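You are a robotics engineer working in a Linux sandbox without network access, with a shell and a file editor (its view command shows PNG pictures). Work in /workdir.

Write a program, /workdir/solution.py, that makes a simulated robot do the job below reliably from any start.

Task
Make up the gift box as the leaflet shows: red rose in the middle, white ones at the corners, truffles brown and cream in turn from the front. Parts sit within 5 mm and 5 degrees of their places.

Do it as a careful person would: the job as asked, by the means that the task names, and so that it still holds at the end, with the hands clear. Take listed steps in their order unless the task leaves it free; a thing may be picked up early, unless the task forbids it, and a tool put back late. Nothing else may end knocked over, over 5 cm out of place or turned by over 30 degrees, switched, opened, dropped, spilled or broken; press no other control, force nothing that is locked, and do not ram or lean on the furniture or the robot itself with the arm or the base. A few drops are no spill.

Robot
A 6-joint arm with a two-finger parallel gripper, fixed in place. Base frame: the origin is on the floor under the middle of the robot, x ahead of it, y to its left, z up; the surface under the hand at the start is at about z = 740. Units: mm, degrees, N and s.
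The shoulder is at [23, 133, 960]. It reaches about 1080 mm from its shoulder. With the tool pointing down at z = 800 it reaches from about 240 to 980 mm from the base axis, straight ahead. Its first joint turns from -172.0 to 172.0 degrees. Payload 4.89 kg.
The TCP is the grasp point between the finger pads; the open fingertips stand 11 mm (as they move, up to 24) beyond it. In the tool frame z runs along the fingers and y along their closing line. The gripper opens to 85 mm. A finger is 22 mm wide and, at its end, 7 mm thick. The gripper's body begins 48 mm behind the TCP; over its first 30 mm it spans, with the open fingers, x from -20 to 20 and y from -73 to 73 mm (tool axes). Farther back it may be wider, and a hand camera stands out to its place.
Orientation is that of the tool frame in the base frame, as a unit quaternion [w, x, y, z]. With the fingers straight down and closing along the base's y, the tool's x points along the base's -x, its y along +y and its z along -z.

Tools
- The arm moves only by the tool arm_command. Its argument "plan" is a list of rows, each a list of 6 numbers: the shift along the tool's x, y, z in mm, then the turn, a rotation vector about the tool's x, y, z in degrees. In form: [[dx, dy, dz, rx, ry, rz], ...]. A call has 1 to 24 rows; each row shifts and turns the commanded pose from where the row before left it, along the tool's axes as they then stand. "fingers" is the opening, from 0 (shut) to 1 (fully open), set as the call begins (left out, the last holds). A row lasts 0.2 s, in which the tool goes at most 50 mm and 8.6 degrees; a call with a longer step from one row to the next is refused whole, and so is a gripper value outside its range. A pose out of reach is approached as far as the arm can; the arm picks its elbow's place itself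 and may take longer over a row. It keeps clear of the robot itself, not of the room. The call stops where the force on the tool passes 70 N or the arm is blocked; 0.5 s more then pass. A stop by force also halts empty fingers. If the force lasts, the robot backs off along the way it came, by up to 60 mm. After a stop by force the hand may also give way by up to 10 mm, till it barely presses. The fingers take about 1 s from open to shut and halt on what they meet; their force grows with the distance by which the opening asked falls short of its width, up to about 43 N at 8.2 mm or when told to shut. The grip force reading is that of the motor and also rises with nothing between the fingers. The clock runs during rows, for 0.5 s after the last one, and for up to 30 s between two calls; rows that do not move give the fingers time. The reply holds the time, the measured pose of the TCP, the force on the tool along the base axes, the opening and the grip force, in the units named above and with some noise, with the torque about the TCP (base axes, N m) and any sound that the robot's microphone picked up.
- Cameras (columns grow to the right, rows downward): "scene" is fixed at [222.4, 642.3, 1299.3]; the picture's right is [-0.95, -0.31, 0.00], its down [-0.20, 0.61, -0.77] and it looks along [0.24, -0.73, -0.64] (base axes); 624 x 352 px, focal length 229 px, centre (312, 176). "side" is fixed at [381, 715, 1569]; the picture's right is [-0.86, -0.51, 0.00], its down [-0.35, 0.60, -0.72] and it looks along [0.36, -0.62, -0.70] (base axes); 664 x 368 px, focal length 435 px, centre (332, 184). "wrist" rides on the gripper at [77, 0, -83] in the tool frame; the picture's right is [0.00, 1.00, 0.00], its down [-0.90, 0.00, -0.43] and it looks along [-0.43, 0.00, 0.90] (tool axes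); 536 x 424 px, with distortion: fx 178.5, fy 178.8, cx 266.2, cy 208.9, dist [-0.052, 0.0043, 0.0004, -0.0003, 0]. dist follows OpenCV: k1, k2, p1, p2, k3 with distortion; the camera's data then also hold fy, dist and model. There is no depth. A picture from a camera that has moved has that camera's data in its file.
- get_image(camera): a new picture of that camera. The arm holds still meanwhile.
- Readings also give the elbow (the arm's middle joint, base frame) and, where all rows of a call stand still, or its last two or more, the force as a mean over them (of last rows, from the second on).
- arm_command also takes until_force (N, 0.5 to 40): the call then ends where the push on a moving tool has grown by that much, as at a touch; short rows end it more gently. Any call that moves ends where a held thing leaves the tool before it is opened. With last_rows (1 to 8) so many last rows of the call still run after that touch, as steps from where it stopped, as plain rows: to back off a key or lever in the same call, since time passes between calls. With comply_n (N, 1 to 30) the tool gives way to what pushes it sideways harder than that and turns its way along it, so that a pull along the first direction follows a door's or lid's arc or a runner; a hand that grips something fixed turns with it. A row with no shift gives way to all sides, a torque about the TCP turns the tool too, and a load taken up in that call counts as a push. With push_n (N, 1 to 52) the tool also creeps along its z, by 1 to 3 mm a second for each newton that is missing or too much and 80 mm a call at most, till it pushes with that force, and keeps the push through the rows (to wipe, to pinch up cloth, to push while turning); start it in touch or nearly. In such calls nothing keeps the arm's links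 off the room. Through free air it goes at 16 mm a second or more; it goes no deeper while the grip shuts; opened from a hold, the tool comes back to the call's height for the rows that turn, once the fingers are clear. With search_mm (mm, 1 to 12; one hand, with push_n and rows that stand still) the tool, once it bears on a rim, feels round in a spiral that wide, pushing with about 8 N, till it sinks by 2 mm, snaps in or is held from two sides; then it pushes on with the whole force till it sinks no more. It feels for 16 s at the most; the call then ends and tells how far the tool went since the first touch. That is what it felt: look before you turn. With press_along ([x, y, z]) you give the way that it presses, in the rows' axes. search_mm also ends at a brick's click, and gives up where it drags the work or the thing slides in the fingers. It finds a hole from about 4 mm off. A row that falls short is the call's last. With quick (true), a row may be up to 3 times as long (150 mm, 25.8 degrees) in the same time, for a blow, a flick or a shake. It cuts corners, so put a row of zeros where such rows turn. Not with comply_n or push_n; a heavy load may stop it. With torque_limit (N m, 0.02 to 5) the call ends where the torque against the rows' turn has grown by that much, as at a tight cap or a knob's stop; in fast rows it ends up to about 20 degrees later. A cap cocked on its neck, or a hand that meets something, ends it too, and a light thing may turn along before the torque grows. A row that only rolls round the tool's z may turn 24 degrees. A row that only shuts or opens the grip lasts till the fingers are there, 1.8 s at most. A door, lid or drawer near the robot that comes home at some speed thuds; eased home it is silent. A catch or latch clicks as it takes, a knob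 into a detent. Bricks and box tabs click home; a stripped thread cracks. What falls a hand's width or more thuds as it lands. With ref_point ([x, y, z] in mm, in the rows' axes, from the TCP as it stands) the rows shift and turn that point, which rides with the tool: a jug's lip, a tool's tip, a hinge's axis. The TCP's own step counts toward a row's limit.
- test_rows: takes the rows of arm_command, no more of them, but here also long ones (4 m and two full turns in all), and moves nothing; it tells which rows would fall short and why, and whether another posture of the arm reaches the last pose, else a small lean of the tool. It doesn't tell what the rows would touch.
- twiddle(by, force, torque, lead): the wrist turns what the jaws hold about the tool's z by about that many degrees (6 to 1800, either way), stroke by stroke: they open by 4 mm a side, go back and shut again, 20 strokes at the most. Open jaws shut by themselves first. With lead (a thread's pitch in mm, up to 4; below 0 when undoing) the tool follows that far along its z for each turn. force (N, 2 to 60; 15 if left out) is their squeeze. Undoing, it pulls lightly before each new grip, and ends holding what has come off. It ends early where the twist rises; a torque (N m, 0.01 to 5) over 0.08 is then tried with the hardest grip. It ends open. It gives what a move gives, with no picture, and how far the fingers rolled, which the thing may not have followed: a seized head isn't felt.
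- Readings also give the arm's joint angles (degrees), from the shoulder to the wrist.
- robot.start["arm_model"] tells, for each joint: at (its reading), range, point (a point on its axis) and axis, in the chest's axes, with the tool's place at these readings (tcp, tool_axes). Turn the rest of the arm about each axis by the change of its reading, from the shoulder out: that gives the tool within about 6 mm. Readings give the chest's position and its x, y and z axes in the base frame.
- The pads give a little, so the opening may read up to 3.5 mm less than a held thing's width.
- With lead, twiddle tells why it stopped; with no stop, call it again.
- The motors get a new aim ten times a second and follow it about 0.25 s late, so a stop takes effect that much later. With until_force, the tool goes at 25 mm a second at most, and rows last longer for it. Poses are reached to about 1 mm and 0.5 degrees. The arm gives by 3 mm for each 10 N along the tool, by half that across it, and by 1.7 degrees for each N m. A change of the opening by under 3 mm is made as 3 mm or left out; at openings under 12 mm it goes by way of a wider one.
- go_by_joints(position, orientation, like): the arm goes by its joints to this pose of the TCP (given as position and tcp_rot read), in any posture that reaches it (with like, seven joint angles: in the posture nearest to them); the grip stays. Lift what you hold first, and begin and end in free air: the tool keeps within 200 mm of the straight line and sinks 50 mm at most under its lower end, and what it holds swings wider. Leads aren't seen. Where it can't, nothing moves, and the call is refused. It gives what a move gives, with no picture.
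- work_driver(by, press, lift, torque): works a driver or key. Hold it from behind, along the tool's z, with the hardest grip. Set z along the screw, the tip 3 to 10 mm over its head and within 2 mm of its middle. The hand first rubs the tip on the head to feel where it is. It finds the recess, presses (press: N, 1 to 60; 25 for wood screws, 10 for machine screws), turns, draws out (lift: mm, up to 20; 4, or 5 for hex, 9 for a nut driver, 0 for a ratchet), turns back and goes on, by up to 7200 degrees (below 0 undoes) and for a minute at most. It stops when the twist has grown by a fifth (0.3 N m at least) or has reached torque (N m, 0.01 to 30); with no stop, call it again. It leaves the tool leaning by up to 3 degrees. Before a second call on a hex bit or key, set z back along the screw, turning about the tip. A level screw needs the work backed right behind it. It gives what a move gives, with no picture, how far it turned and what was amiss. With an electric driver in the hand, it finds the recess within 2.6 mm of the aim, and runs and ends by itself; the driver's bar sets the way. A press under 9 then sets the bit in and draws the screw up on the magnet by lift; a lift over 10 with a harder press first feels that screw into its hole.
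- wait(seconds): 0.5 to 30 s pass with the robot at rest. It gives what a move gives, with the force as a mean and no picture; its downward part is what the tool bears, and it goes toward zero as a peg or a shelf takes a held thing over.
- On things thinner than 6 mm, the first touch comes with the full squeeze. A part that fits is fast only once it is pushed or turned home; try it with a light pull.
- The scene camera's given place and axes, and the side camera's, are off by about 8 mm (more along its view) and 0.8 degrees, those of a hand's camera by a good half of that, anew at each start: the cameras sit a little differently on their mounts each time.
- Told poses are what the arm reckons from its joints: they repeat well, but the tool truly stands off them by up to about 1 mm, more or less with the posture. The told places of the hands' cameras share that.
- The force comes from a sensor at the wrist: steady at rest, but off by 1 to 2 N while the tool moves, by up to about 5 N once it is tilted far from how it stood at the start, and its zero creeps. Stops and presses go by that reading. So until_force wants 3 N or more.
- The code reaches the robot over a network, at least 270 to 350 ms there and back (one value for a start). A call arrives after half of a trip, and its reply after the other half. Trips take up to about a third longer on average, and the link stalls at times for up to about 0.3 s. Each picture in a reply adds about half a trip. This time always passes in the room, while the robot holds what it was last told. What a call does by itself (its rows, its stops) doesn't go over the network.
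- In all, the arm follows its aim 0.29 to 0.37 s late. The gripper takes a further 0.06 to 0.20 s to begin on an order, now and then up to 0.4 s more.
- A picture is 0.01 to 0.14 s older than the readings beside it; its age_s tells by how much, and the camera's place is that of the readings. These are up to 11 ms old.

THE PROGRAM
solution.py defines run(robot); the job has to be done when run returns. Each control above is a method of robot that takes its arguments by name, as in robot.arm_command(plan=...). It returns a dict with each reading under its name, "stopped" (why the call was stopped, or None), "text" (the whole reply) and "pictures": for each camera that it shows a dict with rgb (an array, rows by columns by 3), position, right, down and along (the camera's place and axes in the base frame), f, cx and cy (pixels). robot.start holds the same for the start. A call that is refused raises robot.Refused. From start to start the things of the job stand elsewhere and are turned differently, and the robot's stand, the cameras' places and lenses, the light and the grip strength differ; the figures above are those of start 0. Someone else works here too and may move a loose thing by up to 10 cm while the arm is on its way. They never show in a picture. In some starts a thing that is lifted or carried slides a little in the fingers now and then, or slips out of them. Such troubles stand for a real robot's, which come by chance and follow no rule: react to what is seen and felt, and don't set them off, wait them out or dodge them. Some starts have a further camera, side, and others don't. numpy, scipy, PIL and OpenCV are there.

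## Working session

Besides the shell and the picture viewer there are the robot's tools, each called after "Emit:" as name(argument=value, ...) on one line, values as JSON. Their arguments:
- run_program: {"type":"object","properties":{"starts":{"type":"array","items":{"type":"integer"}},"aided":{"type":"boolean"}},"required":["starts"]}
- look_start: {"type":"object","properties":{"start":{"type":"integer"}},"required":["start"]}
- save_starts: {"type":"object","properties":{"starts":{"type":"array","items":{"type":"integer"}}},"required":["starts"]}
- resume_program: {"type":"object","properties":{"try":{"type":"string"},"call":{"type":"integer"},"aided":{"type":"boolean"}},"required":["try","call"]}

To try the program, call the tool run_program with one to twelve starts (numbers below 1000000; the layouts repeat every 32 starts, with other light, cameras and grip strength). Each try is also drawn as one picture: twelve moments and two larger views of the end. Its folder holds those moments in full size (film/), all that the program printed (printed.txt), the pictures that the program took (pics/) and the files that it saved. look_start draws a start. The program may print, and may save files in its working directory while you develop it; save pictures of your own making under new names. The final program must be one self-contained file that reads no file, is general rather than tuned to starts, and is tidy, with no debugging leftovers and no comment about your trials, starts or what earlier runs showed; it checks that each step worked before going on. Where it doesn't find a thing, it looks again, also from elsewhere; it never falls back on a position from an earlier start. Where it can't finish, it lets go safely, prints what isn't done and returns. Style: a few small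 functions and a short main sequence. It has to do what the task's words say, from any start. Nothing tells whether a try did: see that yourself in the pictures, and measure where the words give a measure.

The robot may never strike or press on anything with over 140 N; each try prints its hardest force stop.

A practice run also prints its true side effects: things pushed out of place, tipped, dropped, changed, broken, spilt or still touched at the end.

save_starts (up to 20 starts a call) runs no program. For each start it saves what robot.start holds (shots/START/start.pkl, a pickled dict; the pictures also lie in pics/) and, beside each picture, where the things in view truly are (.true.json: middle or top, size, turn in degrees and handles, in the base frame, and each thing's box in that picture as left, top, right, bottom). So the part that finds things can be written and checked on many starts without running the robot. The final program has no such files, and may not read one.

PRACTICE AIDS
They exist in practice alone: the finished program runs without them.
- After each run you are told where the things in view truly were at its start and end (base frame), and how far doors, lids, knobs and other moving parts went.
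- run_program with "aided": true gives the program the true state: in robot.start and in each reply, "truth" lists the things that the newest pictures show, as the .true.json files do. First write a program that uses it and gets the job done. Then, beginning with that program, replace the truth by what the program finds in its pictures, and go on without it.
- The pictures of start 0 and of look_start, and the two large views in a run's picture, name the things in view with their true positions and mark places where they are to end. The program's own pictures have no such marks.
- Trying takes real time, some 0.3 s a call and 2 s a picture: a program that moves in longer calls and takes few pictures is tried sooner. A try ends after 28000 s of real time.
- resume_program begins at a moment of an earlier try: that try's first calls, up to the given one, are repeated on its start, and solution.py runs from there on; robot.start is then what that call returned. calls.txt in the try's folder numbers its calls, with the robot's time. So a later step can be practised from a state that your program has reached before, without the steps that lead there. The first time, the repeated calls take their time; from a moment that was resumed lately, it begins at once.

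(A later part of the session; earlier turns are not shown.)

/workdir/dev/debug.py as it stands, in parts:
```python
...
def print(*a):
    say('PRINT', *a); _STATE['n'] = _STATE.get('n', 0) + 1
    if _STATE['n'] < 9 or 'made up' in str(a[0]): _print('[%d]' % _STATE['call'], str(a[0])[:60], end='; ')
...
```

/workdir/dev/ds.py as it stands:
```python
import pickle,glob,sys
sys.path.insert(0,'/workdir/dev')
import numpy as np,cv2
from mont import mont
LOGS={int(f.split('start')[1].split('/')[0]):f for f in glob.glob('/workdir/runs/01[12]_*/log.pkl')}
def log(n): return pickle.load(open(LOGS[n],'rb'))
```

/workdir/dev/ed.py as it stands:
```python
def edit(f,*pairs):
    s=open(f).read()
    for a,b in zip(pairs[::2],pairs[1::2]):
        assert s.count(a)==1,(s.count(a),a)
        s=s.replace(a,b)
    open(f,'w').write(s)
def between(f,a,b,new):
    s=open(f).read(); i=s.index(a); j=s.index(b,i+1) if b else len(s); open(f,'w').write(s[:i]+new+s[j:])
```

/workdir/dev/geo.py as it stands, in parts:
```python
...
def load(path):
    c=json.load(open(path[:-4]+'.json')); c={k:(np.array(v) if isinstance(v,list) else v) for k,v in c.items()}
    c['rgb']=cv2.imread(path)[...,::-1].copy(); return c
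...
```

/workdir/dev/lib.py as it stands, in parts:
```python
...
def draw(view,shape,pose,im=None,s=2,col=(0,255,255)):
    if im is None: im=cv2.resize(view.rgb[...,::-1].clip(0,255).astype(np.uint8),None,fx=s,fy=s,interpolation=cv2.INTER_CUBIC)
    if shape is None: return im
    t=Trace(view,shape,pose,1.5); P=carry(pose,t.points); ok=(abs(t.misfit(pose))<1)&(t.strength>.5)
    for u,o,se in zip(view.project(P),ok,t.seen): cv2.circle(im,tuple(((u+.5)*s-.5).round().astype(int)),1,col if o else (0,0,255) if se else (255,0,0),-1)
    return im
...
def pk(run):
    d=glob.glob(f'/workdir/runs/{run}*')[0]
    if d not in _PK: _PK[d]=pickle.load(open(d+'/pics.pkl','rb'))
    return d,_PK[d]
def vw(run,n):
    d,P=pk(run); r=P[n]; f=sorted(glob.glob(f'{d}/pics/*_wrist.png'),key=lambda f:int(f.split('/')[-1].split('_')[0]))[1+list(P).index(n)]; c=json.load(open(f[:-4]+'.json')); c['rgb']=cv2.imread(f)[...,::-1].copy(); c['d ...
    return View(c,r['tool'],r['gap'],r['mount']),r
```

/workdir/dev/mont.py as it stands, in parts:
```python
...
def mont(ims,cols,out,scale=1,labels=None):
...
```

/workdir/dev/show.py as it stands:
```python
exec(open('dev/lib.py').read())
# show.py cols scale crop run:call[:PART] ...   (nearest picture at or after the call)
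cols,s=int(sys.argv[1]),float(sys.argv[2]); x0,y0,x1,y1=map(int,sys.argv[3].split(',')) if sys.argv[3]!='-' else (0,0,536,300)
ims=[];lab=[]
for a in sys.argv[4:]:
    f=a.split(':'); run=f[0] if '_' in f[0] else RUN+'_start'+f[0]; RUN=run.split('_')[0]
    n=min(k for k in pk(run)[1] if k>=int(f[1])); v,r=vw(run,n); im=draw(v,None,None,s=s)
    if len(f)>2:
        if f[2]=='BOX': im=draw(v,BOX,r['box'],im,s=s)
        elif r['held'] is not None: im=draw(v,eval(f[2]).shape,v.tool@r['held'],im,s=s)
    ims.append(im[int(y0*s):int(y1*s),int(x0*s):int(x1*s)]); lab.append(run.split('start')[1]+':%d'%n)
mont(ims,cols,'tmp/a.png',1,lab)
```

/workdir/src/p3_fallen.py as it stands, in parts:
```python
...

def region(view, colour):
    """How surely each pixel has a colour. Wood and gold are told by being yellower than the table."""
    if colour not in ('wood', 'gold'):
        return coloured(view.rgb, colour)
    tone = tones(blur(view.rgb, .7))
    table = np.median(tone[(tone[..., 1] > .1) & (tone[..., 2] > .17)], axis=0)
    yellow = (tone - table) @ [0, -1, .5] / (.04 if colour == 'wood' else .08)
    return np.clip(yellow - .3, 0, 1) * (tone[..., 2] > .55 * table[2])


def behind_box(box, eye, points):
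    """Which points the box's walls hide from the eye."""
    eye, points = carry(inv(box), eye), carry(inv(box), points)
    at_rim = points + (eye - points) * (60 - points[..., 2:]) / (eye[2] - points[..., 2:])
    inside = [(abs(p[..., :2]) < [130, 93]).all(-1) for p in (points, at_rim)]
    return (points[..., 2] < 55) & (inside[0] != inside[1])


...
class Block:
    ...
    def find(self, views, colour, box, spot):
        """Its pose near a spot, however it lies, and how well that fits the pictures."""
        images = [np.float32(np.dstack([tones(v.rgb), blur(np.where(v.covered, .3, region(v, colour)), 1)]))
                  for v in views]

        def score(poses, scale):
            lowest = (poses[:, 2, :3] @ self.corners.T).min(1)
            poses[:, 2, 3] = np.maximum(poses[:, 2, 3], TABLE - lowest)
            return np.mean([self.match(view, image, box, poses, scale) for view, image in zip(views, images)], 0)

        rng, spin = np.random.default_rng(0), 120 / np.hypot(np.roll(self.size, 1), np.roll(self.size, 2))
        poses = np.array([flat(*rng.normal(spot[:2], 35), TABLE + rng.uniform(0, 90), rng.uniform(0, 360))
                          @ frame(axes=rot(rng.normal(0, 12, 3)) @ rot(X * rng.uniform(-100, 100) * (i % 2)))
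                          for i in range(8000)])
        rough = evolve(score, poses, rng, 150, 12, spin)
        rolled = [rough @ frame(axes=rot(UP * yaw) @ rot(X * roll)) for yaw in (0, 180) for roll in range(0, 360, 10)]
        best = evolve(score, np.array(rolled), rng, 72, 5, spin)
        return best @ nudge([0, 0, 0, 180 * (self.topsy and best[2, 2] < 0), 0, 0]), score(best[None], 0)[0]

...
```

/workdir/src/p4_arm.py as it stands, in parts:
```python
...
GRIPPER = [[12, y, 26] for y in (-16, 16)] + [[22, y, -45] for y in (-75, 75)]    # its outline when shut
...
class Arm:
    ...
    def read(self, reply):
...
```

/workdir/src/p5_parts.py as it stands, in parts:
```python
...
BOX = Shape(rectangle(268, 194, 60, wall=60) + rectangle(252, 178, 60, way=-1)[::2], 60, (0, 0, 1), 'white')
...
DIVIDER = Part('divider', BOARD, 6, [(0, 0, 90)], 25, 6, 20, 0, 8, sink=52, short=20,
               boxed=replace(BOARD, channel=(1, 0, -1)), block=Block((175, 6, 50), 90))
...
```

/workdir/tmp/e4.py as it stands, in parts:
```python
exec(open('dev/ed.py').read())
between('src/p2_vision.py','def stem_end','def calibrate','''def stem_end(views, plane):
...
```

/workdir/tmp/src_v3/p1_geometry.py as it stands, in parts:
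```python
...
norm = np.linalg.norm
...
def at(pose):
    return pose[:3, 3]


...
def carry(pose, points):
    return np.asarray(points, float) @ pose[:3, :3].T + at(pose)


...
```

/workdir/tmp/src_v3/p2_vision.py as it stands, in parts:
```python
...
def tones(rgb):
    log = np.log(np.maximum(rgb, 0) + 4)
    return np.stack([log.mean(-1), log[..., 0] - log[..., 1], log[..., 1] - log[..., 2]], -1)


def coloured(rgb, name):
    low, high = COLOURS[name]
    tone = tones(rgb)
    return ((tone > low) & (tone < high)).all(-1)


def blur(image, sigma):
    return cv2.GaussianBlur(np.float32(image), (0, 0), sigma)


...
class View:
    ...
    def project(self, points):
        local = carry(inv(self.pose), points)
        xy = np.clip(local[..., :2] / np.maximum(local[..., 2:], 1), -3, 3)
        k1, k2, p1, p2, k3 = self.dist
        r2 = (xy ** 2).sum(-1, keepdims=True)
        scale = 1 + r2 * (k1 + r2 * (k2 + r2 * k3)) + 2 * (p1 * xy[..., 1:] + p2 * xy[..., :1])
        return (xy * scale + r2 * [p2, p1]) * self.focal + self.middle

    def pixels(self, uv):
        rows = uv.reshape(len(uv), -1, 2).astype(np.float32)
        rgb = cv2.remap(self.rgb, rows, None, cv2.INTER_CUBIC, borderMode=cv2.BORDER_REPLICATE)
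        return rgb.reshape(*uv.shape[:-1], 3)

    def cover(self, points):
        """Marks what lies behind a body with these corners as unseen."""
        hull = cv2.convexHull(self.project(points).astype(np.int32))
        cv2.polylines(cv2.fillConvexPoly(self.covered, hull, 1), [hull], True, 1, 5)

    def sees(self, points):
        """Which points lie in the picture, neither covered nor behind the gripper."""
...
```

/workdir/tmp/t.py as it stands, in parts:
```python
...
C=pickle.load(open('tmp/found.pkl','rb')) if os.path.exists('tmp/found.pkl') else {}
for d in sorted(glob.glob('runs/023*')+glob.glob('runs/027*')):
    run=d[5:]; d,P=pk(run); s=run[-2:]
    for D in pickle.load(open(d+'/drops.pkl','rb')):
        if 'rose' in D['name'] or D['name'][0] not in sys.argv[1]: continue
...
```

Emit:
run_program(starts=[64,65,67,68,69,70], aided=true)

```text
start 64: the program ran to its end; ended at 1236 s after 473 calls; force stops 0; side effects: none; picture: runs/028_start64/film.png
truly, at the start (base frame, mm): wooden gift box middle [757.0, 39.0, 770.0], turned -90.0 degrees; plywood divider middle [603.0, 87.0, 771.0], turned 14.0 degrees; plastic liner middle [646.0, -205.0, 758.0], turned -91.0 degrees; foam bar middle [849.0, -140.0, 762.0], turned -1.0 degrees; foam bar middle [906.0, -274.0, 762.0], turned -30.0 degrees; foam bar middle [881.0, -438.0, 762.0], turned -51.0 degrees; short rose middle [760.0, 441.0, 795.0], turned -70.0 degrees; short rose middle [831.0, 469.0, 795.0], turned -30.0 degrees; short rose middle [740.0, 274.0, 795.0], turned 10.0 degrees; short rose middle [810.0, 300.0, 795.0], turned 50.0 degrees; short rose middle [884.0, 324.0, 795.0], turned 90.0 degrees; short rose middle [686.0, 414.0, 795.0], turned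 130.0 degrees; short rose middle [855.0, 395.0, 795.0], turned 170.0 degrees; short rose middle [714.0, 343.0, 795.0], turned -150.0 degrees; short rose middle [785.0, 369.0, 795.0], turned -110.0 degrees; truffle insert middle [640.0, -478.0, 765.0], turned 133.0 degrees
truly, at the end (base frame, mm): wooden gift box middle [757.0, 39.0, 770.0], turned -90.0 degrees; plywood divider middle [641.0, 45.0, 759.0], turned 180.0 degrees; plastic liner middle [646.0, -205.0, 758.0], turned -91.0 degrees; foam bar middle [849.0, -140.0, 762.0], turned -1.0 degrees; foam bar middle [906.0, -274.0, 762.0], turned -30.0 degrees; foam bar middle [881.0, -438.0, 762.0], turned -51.0 degrees; short rose middle [760.0, 441.0, 795.0], turned -70.0 degrees; short rose middle [831.0, 469.0, 795.0], turned -30.0 degrees; short rose middle [740.0, 274.0, 795.0], turned 10.0 degrees; short rose middle [810.0, 300.0, 795.0], turned 50.0 degrees; short rose middle [884.0, 324.0, 795.0], turned 90.0 degrees; short rose middle [686.0, 414.0, 795.0], turned 130.0 degrees; short rose middle [855.0, 395.0, 795.0], turned 170.0 degrees; short rose middle [714.0, 343.0, 795.0], turned -150.0 degrees; short rose middle [785.0, 369.0, 795.0], turned -110.0 degrees; truffle insert middle [640.0, -478.0, 765.0], turned 133.0 degrees
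[35] inj d 0.36; [54] the grip missed the fallen divider; [74] the grip missed the fallen divider; [93] the grip missed the fallen divider; [112] the grip missed the fallen divider; [131] the grip missed the fallen divider; [150] the grip missed the fallen divider; [169] the grip missed the fallen divider;

start 65: the program ran to its end; ended at 1545 s after 592 calls; force stops 0; side effects: none; picture: runs/028_start65/film.png
truly, at the start (base frame, mm): wooden gift box middle [732.0, -60.0, 770.0], turned -86.0 degrees; plywood divider middle [574.0, -88.0, 771.0], turned 1.0 degrees; plastic liner middle [577.0, -341.0, 758.0], turned -89.0 degrees; foam bar middle [802.0, -267.0, 762.0], turned -5.0 degrees; foam bar middle [862.0, -372.0, 762.0], turned -21.0 degrees; foam bar middle [824.0, -526.0, 762.0], turned -17.0 degrees; short rose middle [745.0, 352.0, 795.0], turned -79.0 degrees; short rose middle [819.0, 368.0, 795.0], turned -39.0 degrees; short rose middle [698.0, 190.0, 795.0], turned 1.0 degrees; short rose middle [771.0, 204.0, 795.0], turned 41.0 degrees; short rose middle [848.0, 216.0, 795.0], turned 81.0 degrees; short rose middle [667.0, 337.0, 795.0], turned 121.0 degrees; short rose middle [831.0, 291.0, 795.0], turned 161.0 degrees; short rose middle [683.0, 262.0, 795.0], turned -159.0 degrees; short rose middle [758.0, 276.0, 795.0], turned -119.0 degrees; truffle insert middle [592.0, -579.0, 765.0], turned 166.0 degrees
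truly, at the end (base frame, mm): wooden gift box middle [732.0, -60.0, 770.0], turned -86.0 degrees; plywood divider middle [737.0, -116.0, 773.0], turned -86.0 degrees; plastic liner middle [577.0, -341.0, 758.0], turned -89.0 degrees; foam bar middle [802.0, -267.0, 762.0], turned -5.0 degrees; foam bar middle [862.0, -372.0, 762.0], turned -21.0 degrees; foam bar middle [824.0, -526.0, 762.0], turned -17.0 degrees; short rose middle [745.0, 352.0, 795.0], turned -79.0 degrees; short rose middle [819.0, 368.0, 795.0], turned -39.0 degrees; short rose middle [698.0, 190.0, 795.0], turned 1.0 degrees; short rose middle [771.0, 204.0, 795.0], turned 41.0 degrees; short rose middle [848.0, 216.0, 795.0], turned 81.0 degrees; short rose middle [667.0, 337.0, 795.0], turned 121.0 degrees; short rose middle [831.0, 291.0, 795.0], turned 161.0 degrees; short rose middle [683.0, 262.0, 795.0], turned -159.0 degrees; short rose middle [758.0, 276.0, 795.0], turned -119.0 degrees; truffle insert middle [592.0, -579.0, 765.0], turned 166.0 degrees
[38] inj d 0.25; [66] the fallen divider is not in sight; [94] the fallen divider is not in sight; [122] the fallen divider is not in sight; [150] the fallen divider is not in sight; [178] the fallen divider is not in sight; [206] the fallen divider is not in sight; [234] the fallen divider is not in sight;

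start 67: the program ran to its end; ended at 107 s after 42 calls; force stops 0; side effects: none; picture: runs/028_start67/film.png
truly, at the start (base frame, mm): wooden gift box middle [694.0, -20.0, 770.0], turned -92.0 degrees; plywood divider middle [551.0, 16.0, 771.0], turned -14.0 degrees; plastic liner middle [585.0, -277.0, 758.0], turned -95.0 degrees; foam bar middle [789.0, -213.0, 762.0], turned 0.0 degrees; foam bar middle [839.0, -351.0, 762.0], turned -4.0 degrees; foam bar middle [841.0, -542.0, 762.0], turned -118.0 degrees; short rose middle [722.0, 345.0, 795.0], turned -90.0 degrees; short rose middle [798.0, 347.0, 795.0], turned -50.0 degrees; short rose middle [645.0, 196.0, 795.0], turned -10.0 degrees; short rose middle [719.0, 196.0, 795.0], turned 30.0 degrees; short rose middle [798.0, 192.0, 795.0], turned 70.0 degrees; short rose middle [643.0, 346.0, 795.0], turned 110.0 degrees; short rose middle [795.0, 270.0, 795.0], turned 150.0 degrees; short rose middle [645.0, 270.0, 795.0], turned -170.0 degrees; short rose middle [721.0, 269.0, 795.0], turned -130.0 degrees; truffle insert middle [603.0, -578.0, 765.0], turned -90.0 degrees
truly, at the end (base frame, mm): wooden gift box middle [694.0, -20.0, 770.0], turned -92.0 degrees; plywood divider middle [692.0, -77.0, 773.0], turned -91.0 degrees; plastic liner middle [585.0, -277.0, 758.0], turned -95.0 degrees; foam bar middle [789.0, -213.0, 762.0], turned 0.0 degrees; foam bar middle [839.0, -351.0, 762.0], turned -4.0 degrees; foam bar middle [841.0, -542.0, 762.0], turned -118.0 degrees; short rose middle [722.0, 345.0, 795.0], turned -90.0 degrees; short rose middle [798.0, 347.0, 795.0], turned -50.0 degrees; short rose middle [645.0, 196.0, 795.0], turned -10.0 degrees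; short rose middle [719.0, 196.0, 795.0], turned 30.0 degrees; short rose middle [798.0, 192.0, 795.0], turned 70.0 degrees; short rose middle [643.0, 346.0, 795.0], turned 110.0 degrees; short rose middle [795.0, 270.0, 795.0], turned 150.0 degrees; short rose middle [645.0, 270.0, 795.0], turned -170.0 degrees; short rose middle [721.0, 269.0, 795.0], turned -130.0 degrees; truffle insert middle [603.0, -578.0, 765.0], turned -90.0 degrees
[39] inj d 0.99; [41] Stopped, because dev stop. Not done:;

start 68: the program ran to its end; ended at 1254 s after 505 calls; force stops 0; side effects: none; picture: runs/028_start68/film.png
truly, at the start (base frame, mm): wooden gift box middle [831.0, 43.0, 770.0], turned -93.0 degrees; plywood divider middle [663.0, -9.0, 771.0], turned -18.0 degrees; plastic liner middle [701.0, -211.0, 758.0], turned -79.0 degrees; foam bar middle [875.0, -209.0, 762.0], turned 101.0 degrees; foam bar middle [821.0, -439.0, 762.0], turned -3.0 degrees; foam bar middle [974.0, -345.0, 762.0], turned -1.0 degrees; short rose middle [801.0, 387.0, 795.0], turned -92.0 degrees; short rose middle [877.0, 386.0, 795.0], turned -52.0 degrees; short rose middle [720.0, 239.0, 795.0], turned -12.0 degrees; short rose middle [794.0, 237.0, 795.0], turned 28.0 degrees; short rose middle [872.0, 232.0, 795.0], turned 68.0 degrees; short rose middle [722.0, 390.0, 795.0], turned 108.0 degrees; short rose middle [871.0, 309.0, 795.0], turned 148.0 degrees; short rose middle [721.0, 313.0, 795.0], turned -172.0 degrees; short rose middle [797.0, 310.0, 795.0], turned -132.0 degrees; truffle insert middle [702.0, -355.0, 765.0], turned -90.0 degrees
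truly, at the end (base frame, mm): wooden gift box middle [831.0, 43.0, 770.0], turned -93.0 degrees; plywood divider middle [706.0, -24.0, 754.0], turned 176.0 degrees; plastic liner middle [697.0, -212.0, 758.0], turned -78.0 degrees; foam bar middle [900.0, 130.0, 822.0], turned 125.0 degrees; foam bar middle [821.0, -439.0, 762.0], turned -3.0 degrees; foam bar middle [974.0, -345.0, 762.0], turned -1.0 degrees; short rose middle [801.0, 387.0, 795.0], turned -92.0 degrees; short rose middle [877.0, 386.0, 795.0], turned -52.0 degrees; short rose middle [720.0, 239.0, 795.0], turned -12.0 degrees; short rose middle [794.0, 237.0, 795.0], turned 28.0 degrees; short rose middle [873.0, 235.0, 795.0], turned 69.0 degrees; short rose middle [722.0, 390.0, 795.0], turned 108.0 degrees; short rose middle [871.0, 309.0, 795.0], turned 148.0 degrees; short rose middle [721.0, 313.0, 795.0], turned -172.0 degrees; short rose middle [797.0, 310.0, 795.0], turned -132.0 degrees; truffle insert middle [702.0, -355.0, 765.0], turned -90.0 degrees
[39] inj d 0.32; [67] the fallen divider is not in sight; [95] the fallen divider is not in sight; [123] the fallen divider is not in sight; [151] the fallen divider is not in sight; [186] the grip missed the fallen divider; [205] the grip missed the fallen divider; [224] the grip missed the fallen divider;

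start 69: the program ran to its end; ended at 289 s after 127 calls; force stops 0; side effects: none; picture: runs/028_start69/film.png
truly, at the start (base frame, mm): wooden gift box middle [778.0, -74.0, 770.0], turned -98.0 degrees; plywood divider middle [591.0, -156.0, 771.0], turned 0.0 degrees; plastic liner middle [633.0, -374.0, 758.0], turned -87.0 degrees; foam bar middle [869.0, -294.0, 762.0], turned -13.0 degrees; foam bar middle [874.0, -419.0, 762.0], turned 1.0 degrees; foam bar middle [769.0, -618.0, 762.0], turned -91.0 degrees; short rose middle [787.0, 285.0, 795.0], turned -79.0 degrees; short rose middle [861.0, 301.0, 795.0], turned -39.0 degrees; short rose middle [742.0, 123.0, 795.0], turned 1.0 degrees; short rose middle [814.0, 137.0, 795.0], turned 41.0 degrees; short rose middle [892.0, 150.0, 795.0], turned 81.0 degrees; short rose middle [710.0, 269.0, 795.0], turned 121.0 degrees; short rose middle [874.0, 225.0, 795.0], turned 161.0 degrees; short rose middle [726.0, 195.0, 795.0], turned -159.0 degrees; short rose middle [801.0, 209.0, 795.0], turned -119.0 degrees; truffle insert middle [628.0, -538.0, 765.0], turned 82.0 degrees
truly, at the end (base frame, mm): wooden gift box middle [778.0, -74.0, 770.0], turned -98.0 degrees; plywood divider middle [770.0, -130.0, 773.0], turned 82.0 degrees; plastic liner middle [633.0, -374.0, 758.0], turned -87.0 degrees; foam bar middle [869.0, -294.0, 762.0], turned -13.0 degrees; foam bar middle [874.0, -419.0, 762.0], turned 1.0 degrees; foam bar middle [769.0, -618.0, 762.0], turned -91.0 degrees; short rose middle [787.0, 285.0, 795.0], turned -79.0 degrees; short rose middle [861.0, 301.0, 795.0], turned -39.0 degrees; short rose middle [742.0, 123.0, 795.0], turned 1.0 degrees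; short rose middle [814.0, 137.0, 795.0], turned 41.0 degrees; short rose middle [892.0, 150.0, 795.0], turned 81.0 degrees; short rose middle [710.0, 269.0, 795.0], turned 121.0 degrees; short rose middle [874.0, 225.0, 795.0], turned 161.0 degrees; short rose middle [726.0, 195.0, 795.0], turned -159.0 degrees; short rose middle [801.0, 209.0, 795.0], turned -119.0 degrees; truffle insert middle [628.0, -538.0, 765.0], turned 82.0 degrees
[39] the part slipped out of the fingers; [66] inj d 0.51; [126] Stopped, because dev stop. Not done:;

start 70: the program ran to its end; ended at 370 s after 156 calls; force stops 0; side effects: none; picture: runs/028_start70/film.png
truly, at the start (base frame, mm): wooden gift box middle [708.0, -51.0, 770.0], turned -88.0 degrees; plywood divider middle [539.0, -98.0, 771.0], turned -6.0 degrees; plastic liner middle [584.0, -305.0, 758.0], turned -85.0 degrees; foam bar middle [810.0, -242.0, 762.0], turned -2.0 degrees; foam bar middle [821.0, -352.0, 762.0], turned -13.0 degrees; foam bar middle [782.0, -547.0, 762.0], turned -157.0 degrees; short rose middle [714.0, 297.0, 795.0], turned -96.0 degrees; short rose middle [789.0, 291.0, 795.0], turned -57.0 degrees; short rose middle [621.0, 157.0, 795.0], turned -17.0 degrees; short rose middle [695.0, 149.0, 795.0], turned 23.0 degrees; short rose middle [773.0, 137.0, 795.0], turned 63.0 degrees; short rose middle [635.0, 307.0, 795.0], turned 103.0 degrees; short rose middle [778.0, 214.0, 795.0], turned 143.0 degrees; short rose middle [628.0, 230.0, 795.0], turned -177.0 degrees; short rose middle [704.0, 222.0, 795.0], turned -136.0 degrees; truffle insert middle [600.0, -568.0, 765.0], turned -153.0 degrees
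truly, at the end (base frame, mm): wooden gift box middle [708.0, -51.0, 770.0], turned -88.0 degrees; plywood divider middle [709.0, -107.0, 773.0], turned 92.0 degrees; plastic liner middle [584.0, -305.0, 758.0], turned -85.0 degrees; foam bar middle [810.0, -242.0, 762.0], turned -2.0 degrees; foam bar middle [821.0, -352.0, 762.0], turned -13.0 degrees; foam bar middle [782.0, -547.0, 762.0], turned -157.0 degrees; short rose middle [714.0, 297.0, 795.0], turned -96.0 degrees; short rose middle [789.0, 291.0, 795.0], turned -57.0 degrees; short rose middle [621.0, 157.0, 795.0], turned -17.0 degrees; short rose middle [695.0, 149.0, 795.0], turned 23.0 degrees; short rose middle [773.0, 137.0, 795.0], turned 63.0 degrees; short rose middle [635.0, 307.0, 795.0], turned 103.0 degrees; short rose middle [778.0, 214.0, 795.0], turned 143.0 degrees; short rose middle [628.0, 230.0, 795.0], turned -177.0 degrees; short rose middle [704.0, 222.0, 795.0], turned -136.0 degrees; truffle insert middle [600.0, -568.0, 765.0], turned -153.0 degrees
[37] inj d 0.55; [55] the part slipped out of the fingers; [73] the part slipped out of the fingers; [155] Stopped, because dev stop. Not done:;
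```

```bash
cd /workdir && for s in 64 65 68; do echo == $s; sed -n '/inj/,$p' runs/028_start$s/log.txt | grep -v 'fit white\|search white' | cut -c1-190 | head -$([ $s = 64 ] && echo 16 || echo 7); done; echo == 70; sed -n '/inj/,$p' runs/028_start70/log.txt | grep -v 'fit white\|search white' | cut -c1-170 | head -34; python3 dev/show.py 4 .75 - 028_start64:40 028_start64:44 028_start65:43 028_start65:47 028_start68:44 028_start68:48 028_start68:46 028_start68:50
```

```text
== 64
[35 90s] PRINT inj d 0.36
[37 93s]    grip 0.0 -> 0.0 f22.9 F[-0.4, 1.3, -0.8]
[47 113s]   hunt divider [660.1  47.3 825. ] -> (612.6 38.6 764.2 y81.4 t80.9) [([612.0, 39.0, 763.0], 90)]
[47 113s]   stands_ready divider (612.6 38.6 764.2 y81.4 t80.9) -> False 
[47 113s] LIFT divider (612.6 38.6 764.2 y81.4 t80.9)
[48 123s]    grip 74.0 -> 73.9 f0.0 F[0.1, 0.7, 1.0]
[52 134s]    grip 40.0 -> 40.0 f0.1 F[-0.5, 0.4, -0.2]
[53 137s]    grip 74.0 -> 73.9 f0.0 F[-0.3, 0.5, -0.2]
[54 138s] PRINT the grip missed the fallen divider
[56 142s]    grip 0.0 -> 0.0 f20.1 F[-0.7, 1.3, -0.7]
[67 164s]   hunt divider [612.6  38.6 764.2] -> (614.7 38.7 763.6 y86.3 t87.1) [([613.0, 40.0, 763.0], 90)]
[67 164s]   stands_ready divider (614.7 38.7 763.6 y86.3 t87.1) -> False 
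[67 164s] LIFT divider (614.7 38.7 763.6 y86.3 t87.1)
[68 174s]    grip 80.0 -> 80.0 f0.1 F[0.1, 0.5, 0.3]
[68 174s]    lean goal (557.9 12.5 814.2 y86.3 t57.1) tw 72
[72 187s]    grip 0.0 -> 0.0 f23.0 F[-1.9, 2.1, -0.8]
== 65
[38 91s] PRINT inj d 0.25
[40 94s]    grip 0.0 -> 0.0 f32.8 F[-0.7, 0.8, 0.2]
[66 159s] PRINT the fallen divider is not in sight
[68 169s]    grip 0.0 -> 0.0 f32.0 F[0.0, 0.1, 0.8]
[94 233s] PRINT the fallen divider is not in sight
[96 244s]    grip 0.0 -> 0.0 f32.3 F[-0.2, -0.1, 0.6]
[122 307s] PRINT the fallen divider is not in sight
== 68
[39 96s] PRINT inj d 0.32
[41 99s]    grip 0.0 -> 0.0 f30.2 F[0.1, -0.3, -0.1]
[67 163s] PRINT the fallen divider is not in sight
[69 173s]    grip 0.0 -> 0.0 f29.9 F[0.4, -0.1, -0.1]
[95 236s] PRINT the fallen divider is not in sight
[97 246s]    grip 0.0 -> 0.0 f29.5 F[0.4, -0.3, 0.0]
[123 309s] PRINT the fallen divider is not in sight
== 70
[37 93s] PRINT inj d 0.55
[39 95s]    grip 0.0 -> 0.0 f24.2 F[-0.8, -0.3, -0.8]
[49 113s]   hunt divider [ 633.1 -101.7  824.3] -> (654.8 -95.9 786.6 y-42.2 t72.2) [([653.0, -96.0, 787.0], 73)]
[49 113s]   stands_ready divider (654.8 -95.9 786.6 y-42.2 t72.2) -> False 
[49 113s] LIFT divider (654.8 -95.9 786.6 y-42.2 t72.2)
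[50 123s]    grip 74.0 -> 74.4 f0.1 F[-1.1, 0.3, 0.6]
[50 123s]    lean goal (705.3 -113.8 831.5 y137.8 t28.1) tw 20
[54 133s]    grip 40.0 -> 50.1 f26.3 F[-0.9, 0.2, 1.3]
[55 135s]    STOP stopped in row 5: the held thing left the tool; the commande  [683.5, -116.1, 837.4] [-0.8, 0.7, 0.6] [-0.05, -0.13, 0.04] 40.5
[55 135s] PRINT the part slipped out of the fingers
[57 138s]    grip 0.0 -> 0.0 f22.1 F[-0.6, 0.8, 0.8]
[67 156s]   hunt divider [668.6 -77.  825.1] -> (657.6 -93.6 785.1 y-45.8 t72.5) [([657.0, -94.0, 786.0], 72)]
[67 156s]   stands_ready divider (657.6 -93.6 785.1 y-45.8 t72.5) -> False 
[67 156s] LIFT divider (657.6 -93.6 785.1 y-45.8 t72.5)
[68 166s]    grip 74.0 -> 74.1 f0.0 F[-0.6, -0.6, 0.3]
[68 166s]    lean goal (705.6 -114.1 831.4 y134.2 t26.7) tw 24
[72 176s]    grip 40.0 -> 50.1 f26.0 F[-0.2, 0.0, 0.8]
[73 178s]    STOP stopped in row 5: the held thing left the tool; the commande  [684.9, -116.4, 831.2] [-0.6, 0.3, 0.7] [-0.01, -0.08, 0.01] 39.9
[73 178s] PRINT the part slipped out of the fingers
[75 181s]    grip 0.0 -> 0.0 f22.5 F[0.0, 0.4, 0.7]
[85 199s]   hunt divider [673.4 -76.5 819. ] -> (660.0 -90.4 783.8 y129.1 t70.8) [([659.0, -91.0, 784.0], 70)]
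[85 199s]   stands_ready divider (660.0 -90.4 783.8 y129.1 t70.8) -> False 
[85 199s] LIFT divider (660.0 -90.4 783.8 y129.1 t70.8)
[86 210s]    grip 74.0 -> 74.1 f0.0 F[-0.3, -0.3, 0.0]
[86 210s]    lean goal (706.1 -112.6 831.4 y129.1 t26.4) tw 29
[90 219s]    grip 40.0 -> 50.1 f26.6 F[0.0, 0.3, 1.2]
[91 222s] SET_DOWN divider
[93 230s]    STOP stopped in row 24: the force on the tool changed by as much   [783.8, 25.1, 821.1] [-0.2, -1.0, 0.3] [0.09, -0.07, -0.02] 50.1
[94 232s]    grip 60.1 -> 60.0 f0.1 F[-0.6, -0.7, 0.1]
[97 237s]    grip 0.0 -> 0.0 f24.3 F[-0.4, -0.6, -0.5]
[107 255s]   hunt divider [762.2  46.7 804. ] -> (762.5 46.2 803.6 y-42.6 t88.6) [([762.0, 45.0, 803.0], 90)]
[107 255s]   stands_ready divider (762.5 46.2 803.6 y-42.6 t88.6) -> False 
[107 255s] LIFT divider (762.5 46.2 803.6 y-42.6 t88.6)
[108 265s]    grip 80.0 -> 80.1 f0.1 F[-0.9, -0.5, 0.8]
```

View /workdir/tmp/a.png

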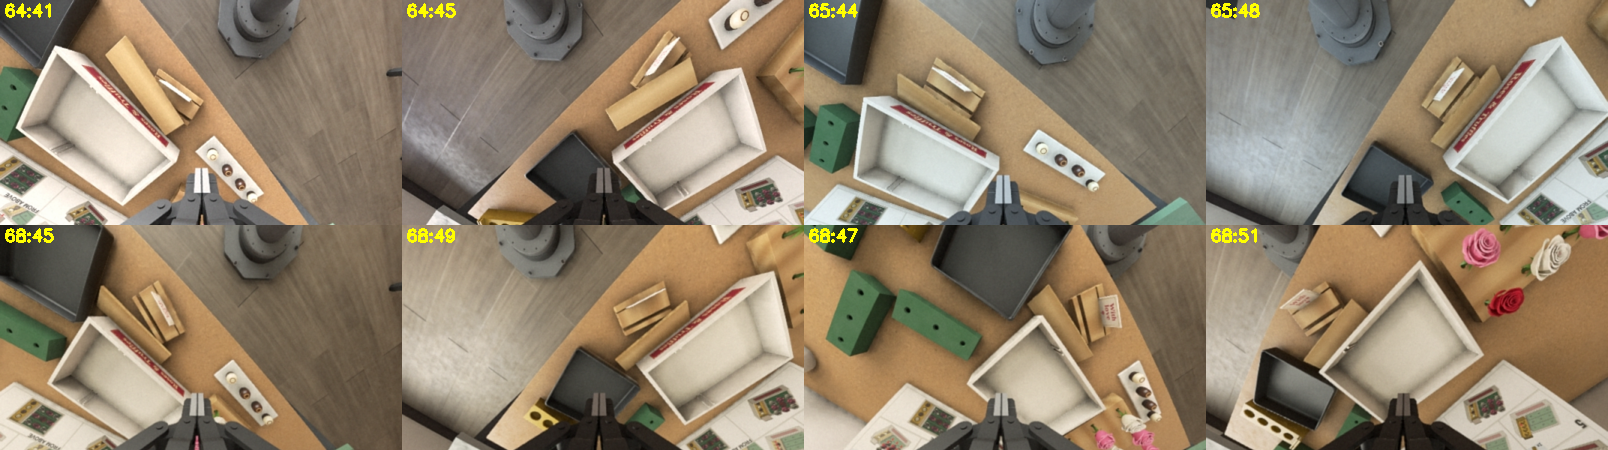

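```bash
cd /workdir && cat > tmp/t2.py <<'EOF'
exec(open('dev/lib.py').read())
ims=[];lab=[]
for run,ns in (('028_start64',(41,43)),('028_start65',(44,48)),('028_start68',(45,51))):
    for n in ns:
        v,r=vw(run,n); t=[t for t in r['truth'] if 'divider' in t['name']][0]
        if n==ns[0]: print(run,{k:t[k] for k in t if k not in('box',)})
        u=v.project(np.array(t['centre'])).astype(int)
        crop=lambda im: cv2.resize(np.pad(im,((80,80),(80,80),(0,0)))[u[1]:u[1]+160,u[0]:u[0]+160],None,fx=1.65,fy=1.65,interpolation=cv2.INTER_CUBIC)
        ims.append(crop(draw(v,None,None,s=1))); lab.append(run[-2:])
        m=np.float32(region(v,'wood')); ims.append(crop(np.dstack([(m*255).astype(np.uint8)]*3))); lab.append('')
        tone=tones(blur(v.rgb,.7)); table=np.median(tone[(tone[...,1]>.1)&(tone[...,2]>.17)],axis=0)
        ims.append(crop(np.clip(128+(tone-table)*[250,900,700],0,255).astype(np.uint8))); lab.append('')
mont(ims,6,'tmp/a.png',1,lab)
EOF
python3 tmp/t2.py; grep -c . runs/028_start65/log.txt; grep 'hunt\|PRINT\|SET_DOWN' runs/028_start65/log.txt | grep -v 'not in sight' | cut -c1-130 | tail -12; grep 'hunt' runs/028_start68/log.txt | cut -c1-130 | head -5
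```

```text
028_start64 {'name': 'plywood divider', 'centre': [612.0, 39.0, 763.0], 'size': [6.0, 175.0, 50.0], 'yaw': 131.0, 'tilt': 90, 'foot_top_z': [760.0, 766.0]}
028_start65 {'name': 'plywood divider', 'centre': [609.0, -96.0, 753.0], 'size': [6.0, 175.0, 50.0], 'yaw': 1.0, 'tilt': 65, 'foot_top_z': [740.0, 766.0]}
028_start68 {'name': 'plywood divider', 'centre': [706.0, -24.0, 754.0], 'size': [6.0, 175.0, 50.0], 'yaw': 176.0, 'tilt': 117, 'foot_top_z': [740.0, 768.0]}
105
[38 91s] PRINT inj d 0.25
[542 1423s]   hunt divider [616.3 -93.5 824.9] -> (609.7 -95.9 753.4 y90.9 t64.8) [([609.0, -96.0, 753.0], 65)]
[549 1451s] SET_DOWN divider
[566 1491s]   hunt divider [733.9 -58.3 780.4] -> (731.8 -58.0 774.3 y93.7 t0.5) [([731.0, -58.0, 773.0], 0)]
[591 1543s] PRINT Stopped, because dev stop. Not done: liner, foam bar, foam bar, foam bar, insert, brown truffle, cream truffle, 
[179 454s]   hunt divider [716.8  -9.3 824.6] -> (875.7 -217.8 791.2 y-79.1 t84.5) [([706.0, -24.0, 754.0], 117)]
[198 502s]   hunt divider [ 875.7 -217.8  791.2] -> (862.8 -218.1 770.3 y-77.9 t34.3) [([706.0, -24.0, 754.0], 117)]
[217 550s]   hunt divider [ 862.8 -218.1  770.3] -> (860.7 -217.8 767.9 y106.4 t37.6) [([706.0, -24.0, 754.0], 117)]
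[236 597s]   hunt divider [ 860.7 -217.8  767.9] -> (860.0 -217.6 764.3 y-71.7 t55.3) [([706.0, -24.0, 754.0], 117)]
[255 646s]   hunt divider [ 860.  -217.6  764.3] -> (815.8 -227.1 762.6 y-78.8 t47.2) [([706.0, -24.0, 754.0], 117)]
```

View /workdir/tmp/a.png

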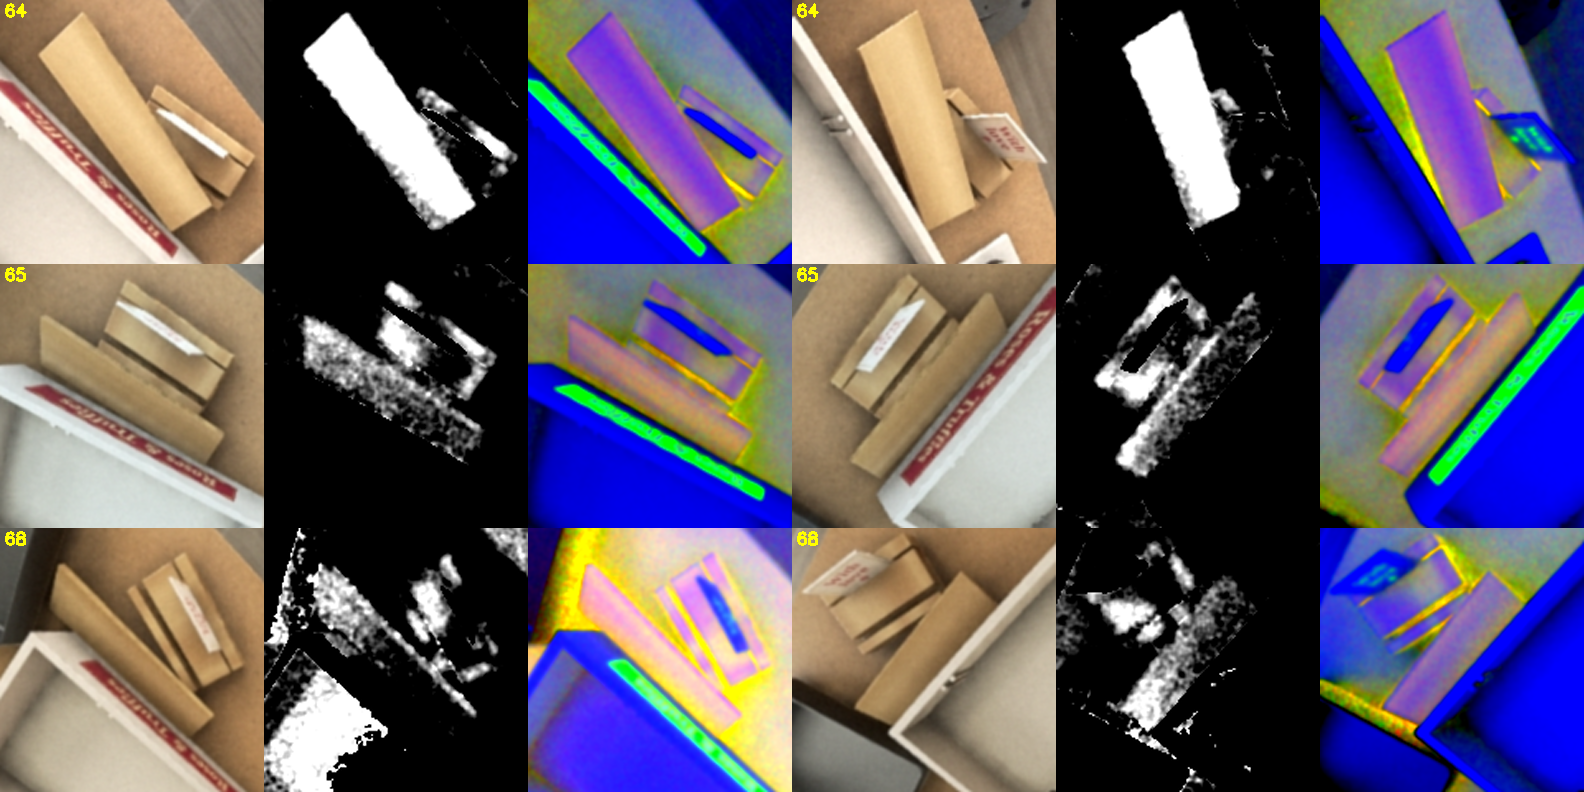

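```bash
cd /workdir && cat > tmp/t2.py <<'EOF'
exec(open('dev/lib.py').read())
ims=[];lab=[]
cases=[('028_start64',(41,43)),('028_start65',(44,48)),('028_start68',(45,51)),('028_start69',(45,47)),('028_start70',(45,47)),('027_start62',(45,47)),('027_start63',(45,47)),('027_start72',(45,47)),('027_start58',(52,54))]
for run,ns in cases:
    for n in ns:
        n=min(k for k in pk(run)[1] if k>=n); v,r=vw(run,n); t=[t for t in r['truth'] if 'divider' in t['name']][0]
        tone=tones(blur(v.rgb,.7))
        rim=carry(r['box'],BOX.patches); white=np.median(tones(v.pixels(v.project(rim)))[v.sees(rim)],0)
        c=np.array(t['centre']); b=tones(v.pixels(v.project(c[None]))).mean(0)-white
        T=(tone-white)[:300]; m=(T[...,1]>.12)&(T[...,1]<.45)&(T[...,2]>.17)&(T[...,2]<.6); tb=np.median(T[m],0)
        print(run[-2:],n,'white',white,'table',tb,'%.2f'%(tb[1]/tb[2]),'board',b,'%.2f'%(b[1]/b[2]))
        u=v.project(c).astype(int)
        crop=lambda im: cv2.resize(np.pad(im,((80,80),(80,80),(0,0)))[u[1]:u[1]+160,u[0]:u[0]+160],None,fx=1.65,fy=1.65,interpolation=cv2.INTER_CUBIC)
        T=tone-white; hue=(tb[1]/tb[2]*T[...,2]-T[...,1]); 
        ims.append(crop(np.dstack([np.clip(80+hue*1500,0,255).astype(np.uint8)*(T[...,2]>.55*tb[2])]*3))); lab.append(run[-2:])
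mont(ims,6,'tmp/a.png',1,lab)
EOF
python3 tmp/t2.py
```

```text
64 41 white [5.52 0.02 0.05] table [-0.54  0.22  0.28] 0.80 board [-0.22  0.14  0.27] 0.51
64 43 white [5.52 0.02 0.05] table [-0.6   0.22  0.27] 0.79 board [-0.23  0.14  0.27] 0.53
65 44 white [ 5.47 -0.04  0.  ] table [-0.5   0.2   0.28] 0.71 board [-0.61  0.21  0.36] 0.60
65 48 white [ 5.42 -0.03  0.01] table [-0.56  0.2   0.28] 0.71 board [-0.64  0.22  0.38] 0.59
68 45 white [5.42 0.05 0.08] table [-0.56  0.21  0.32] 0.66 board [-0.57  0.21  0.34] 0.61
68 51 white [5.35 0.05 0.09] table [-0.61  0.22  0.32] 0.68 board [-0.54  0.17  0.3 ] 0.56
69 46 white [ 5.55 -0.    0.02] table [-0.52  0.19  0.3 ] 0.66 board [-0.73  0.17  0.33] 0.51
69 48 white [ 5.45 -0.01  0.03] table [-0.54  0.19  0.27] 0.69 board [-0.63  0.18  0.36] 0.50
70 45 white [5.31 0.04 0.06] table [-0.47  0.19  0.3 ] 0.62 board [-0.45  0.17  0.39] 0.45
70 47 white [5.17 0.04 0.06] table [-0.56  0.2   0.32] 0.64 board [-0.42  0.16  0.41] 0.39
62 45 white [5.39 0.   0.02] table [-0.48  0.17  0.29] 0.59 board [-0.49  0.17  0.31] 0.56
62 47 white [5.44 0.   0.02] table [-0.51  0.17  0.29] 0.60 board [-0.52  0.18  0.3 ] 0.61
63 45 white [5.33 0.04 0.07] table [-0.51  0.19  0.31] 0.61 board [-0.43  0.16  0.39] 0.41
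63 47 white [5.31 0.04 0.07] table [-0.56  0.2   0.31] 0.63 board [-0.44  0.16  0.39] 0.42
72 45 white [5.45 0.01 0.01] table [-0.5   0.19  0.25] 0.77 board [-0.47  0.18  0.33] 0.54
72 47 white [5.45 0.01 0.01] table [-0.5   0.19  0.25] 0.76 board [-0.5   0.19  0.34] 0.55
58 52 white [ 5.38 -0.02  0.05] table [-0.53  0.2   0.31] 0.64 board [-0.48  0.19  0.41] 0.47
58 54 white [ 5.34 -0.02  0.06] table [-0.58  0.2   0.31] 0.64 board [-0.5   0.19  0.4 ] 0.49
```

View /workdir/tmp/a.png

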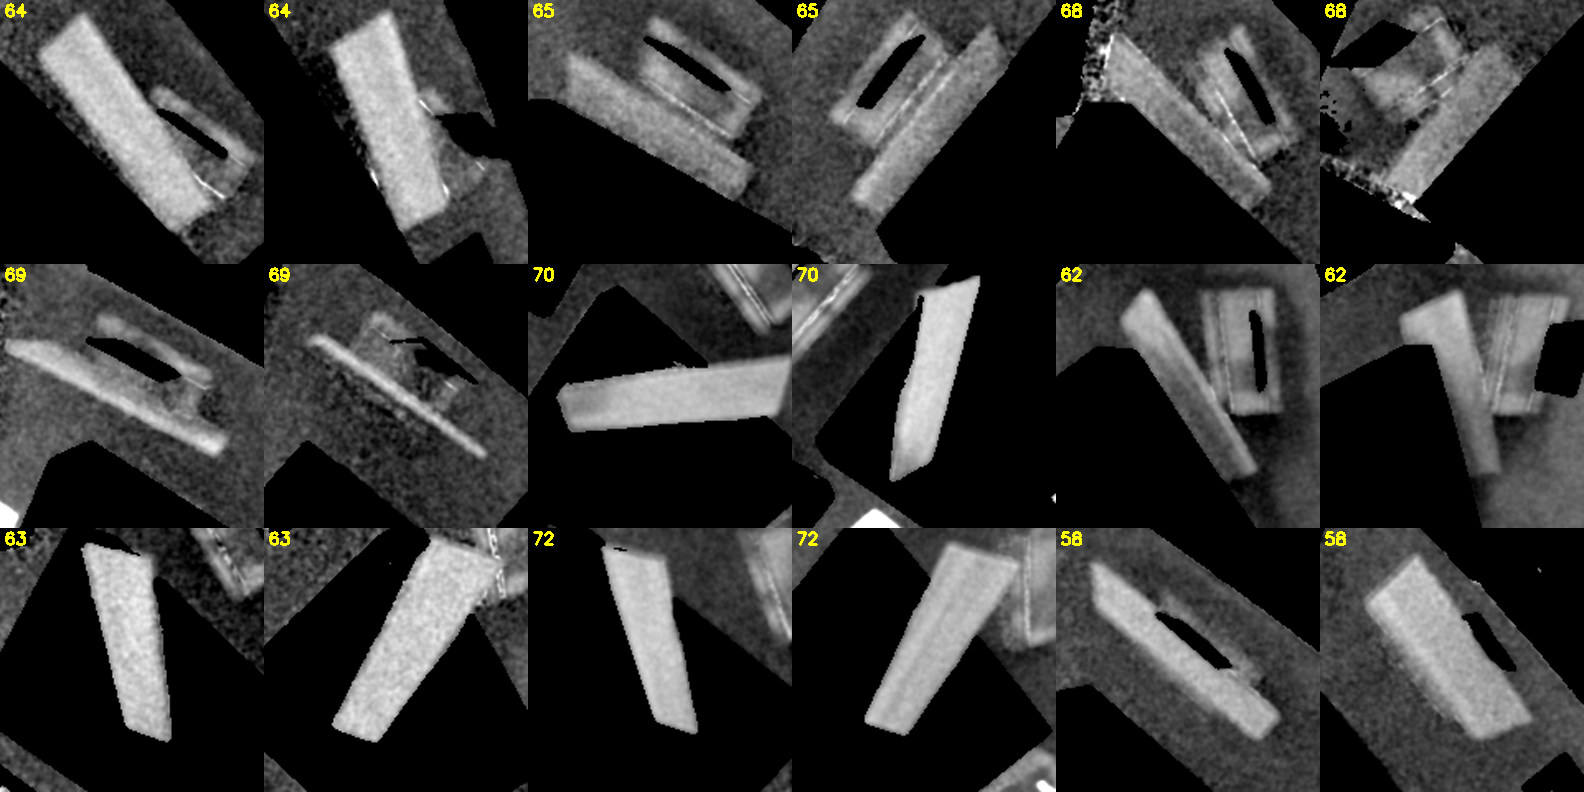

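```bash
cd /workdir && cat > tmp/e.py <<'EOF'
exec(open('dev/ed.py').read())
between('src/p3_fallen.py','def region(','def behind_box','''def region(view, colour, box, spot):
    """How surely each pixel has a colour. Wood and gold are told by being yellower than the table round a spot."""
    if colour not in ('wood', 'gold'):
        return coloured(view.rgb, colour)
    white = np.median(tones(view.pixels(view.project(carry(box, BOX.patches)))), axis=0)
    light, red, yellow = np.moveaxis(tones(blur(view.rgb, .7)) - white, 2, 0)
    near = norm(np.dstack(np.indices(red.shape)[::-1]) - view.project(spot), axis=2) < 90
    brown = (light > -1.4) & (red > .1) & (red < .45) & (yellow > .17)
    ratio = np.percentile((red / np.maximum(yellow, .1))[brown & (near | ((near & brown).sum() < 2000))], 65)
    excess = (ratio * yellow - red) / (.04 if colour == 'wood' else .1)
    return np.clip(excess - .3, 0, 1) * (yellow > .17) * (red > (.05 if colour == 'wood' else -.1)) * (light > -1.6)


''')
edit('src/p3_fallen.py','''        images = [np.float32(np.dstack([tones(v.rgb), blur(np.where(v.covered, .3, region(v, colour)), 1)]))
                  for v in views]
''','''        regions = [np.where(view.covered, .3, region(view, colour, box, spot)) for view in views]
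        images = [np.float32(np.dstack([tones(view.rgb), blur(mask, 1)])) for view, mask in zip(views, regions)]
''')
EOF
python3 tmp/e.py; cat > tmp/t3.py <<'EOF'
exec(open('dev/lib.py').read())
for a in sys.argv[2:]: exec(a)
cases=[('028_start64',41,(660,47)),('028_start64',61,(612,38)),('028_start65',44,(616,-93)),('028_start68',45,(716,-9)),('028_start69',45,None),('028_start69',72,None),('028_start70',43,(633,-101)),('028_start70',101,(762,46))]
for d in sorted(glob.glob('runs/027*')):
    for D in pickle.load(open(d+'/drops.pkl','rb')):
        if D['name']=='divider': cases.append((d[5:],D['call'],D['spot'][:2]))
k=int(sys.argv[1])
for run,n,spot in cases[k::2]:
    ns=[q for q in pk(run)[1] if q>=n][:4]; V=[vw(run,q)[0] for q in ns]; r=pk(run)[1][ns[0]]; t=[t for t in r['truth'] if 'divider' in t['name']][0]
    spot=np.r_[spot if spot is not None else np.add(t['centre'][:2],15),820]
    for v in V: v.cover(carry(v.tool,GRIPPER))
    t0=time.time(); p,sc=DIVIDER.block.find(V,'wood',r['box'],spot); z=carry(p,DIVIDER.block.corners)[:,2]
    print('%s:%d e%s t%.0f/%d z%+.0f%+.0f %.2f'%(run[-2:],n,np.round(at(p)-t['centre']).astype(int),np.degrees(np.arccos(p[2,2])),min(t['tilt'],180-t['tilt']),z.min()-t['foot_top_z'][0],z.max()-t['foot_top_z'][1],sc),end=' | ')
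print('%.0fs'%(time.time()-t0))
EOF
cat > tmp/par.sh <<'EOF'
f=$1; shift; (OMP_NUM_THREADS=1 python3 $f 0 "$@" > tmp/o1 2>&1 & OMP_NUM_THREADS=1 python3 $f 1 "$@" > tmp/o2 2>&1; wait); cat tmp/o1 tmp/o2
EOF
bash tmp/par.sh tmp/t3.py
```

```text
64:41 e[0 0 0] t84/90 z-3+4 1.45 | 65:44 e[1 1 0] t65/65 z+0+0 0.87 | 69:45 e[-2 -1  4] t4/0 z+2+6 1.40 | 70:43 e[1 1 0] t72/73 z-1+2 1.67 | 57:37 e[-5  0  5] t7/0 z+4+5 1.33 | 59:42 e[-3  0  4] t9/0 z+3+5 1.25 | 63:43 e[0 1 0] t77/79 z-3+2 1.61 | 72:43 e[-1 -2 -1] t75/78 z-4+2 1.62 | 7s
64:61 e[ 1 -2  2] t86/90 z-1+5 1.57 | 68:45 e[-12   1  26] t18/63 z+14+39 0.99 | 69:72 e[ 0 -2  1] t1/0 z-0+1 1.36 | 70:101 e[1 2 1] t89/90 z-0+2 1.70 | 58:50 e[ 1 -1  0] t51/51 z-0-0 1.37 | 62:43 e[-1  1  1] t61/62 z+0+1 0.98 | 66:40 e[-8 -3  2] t16/0 z-1+6 1.25 | 7s
```

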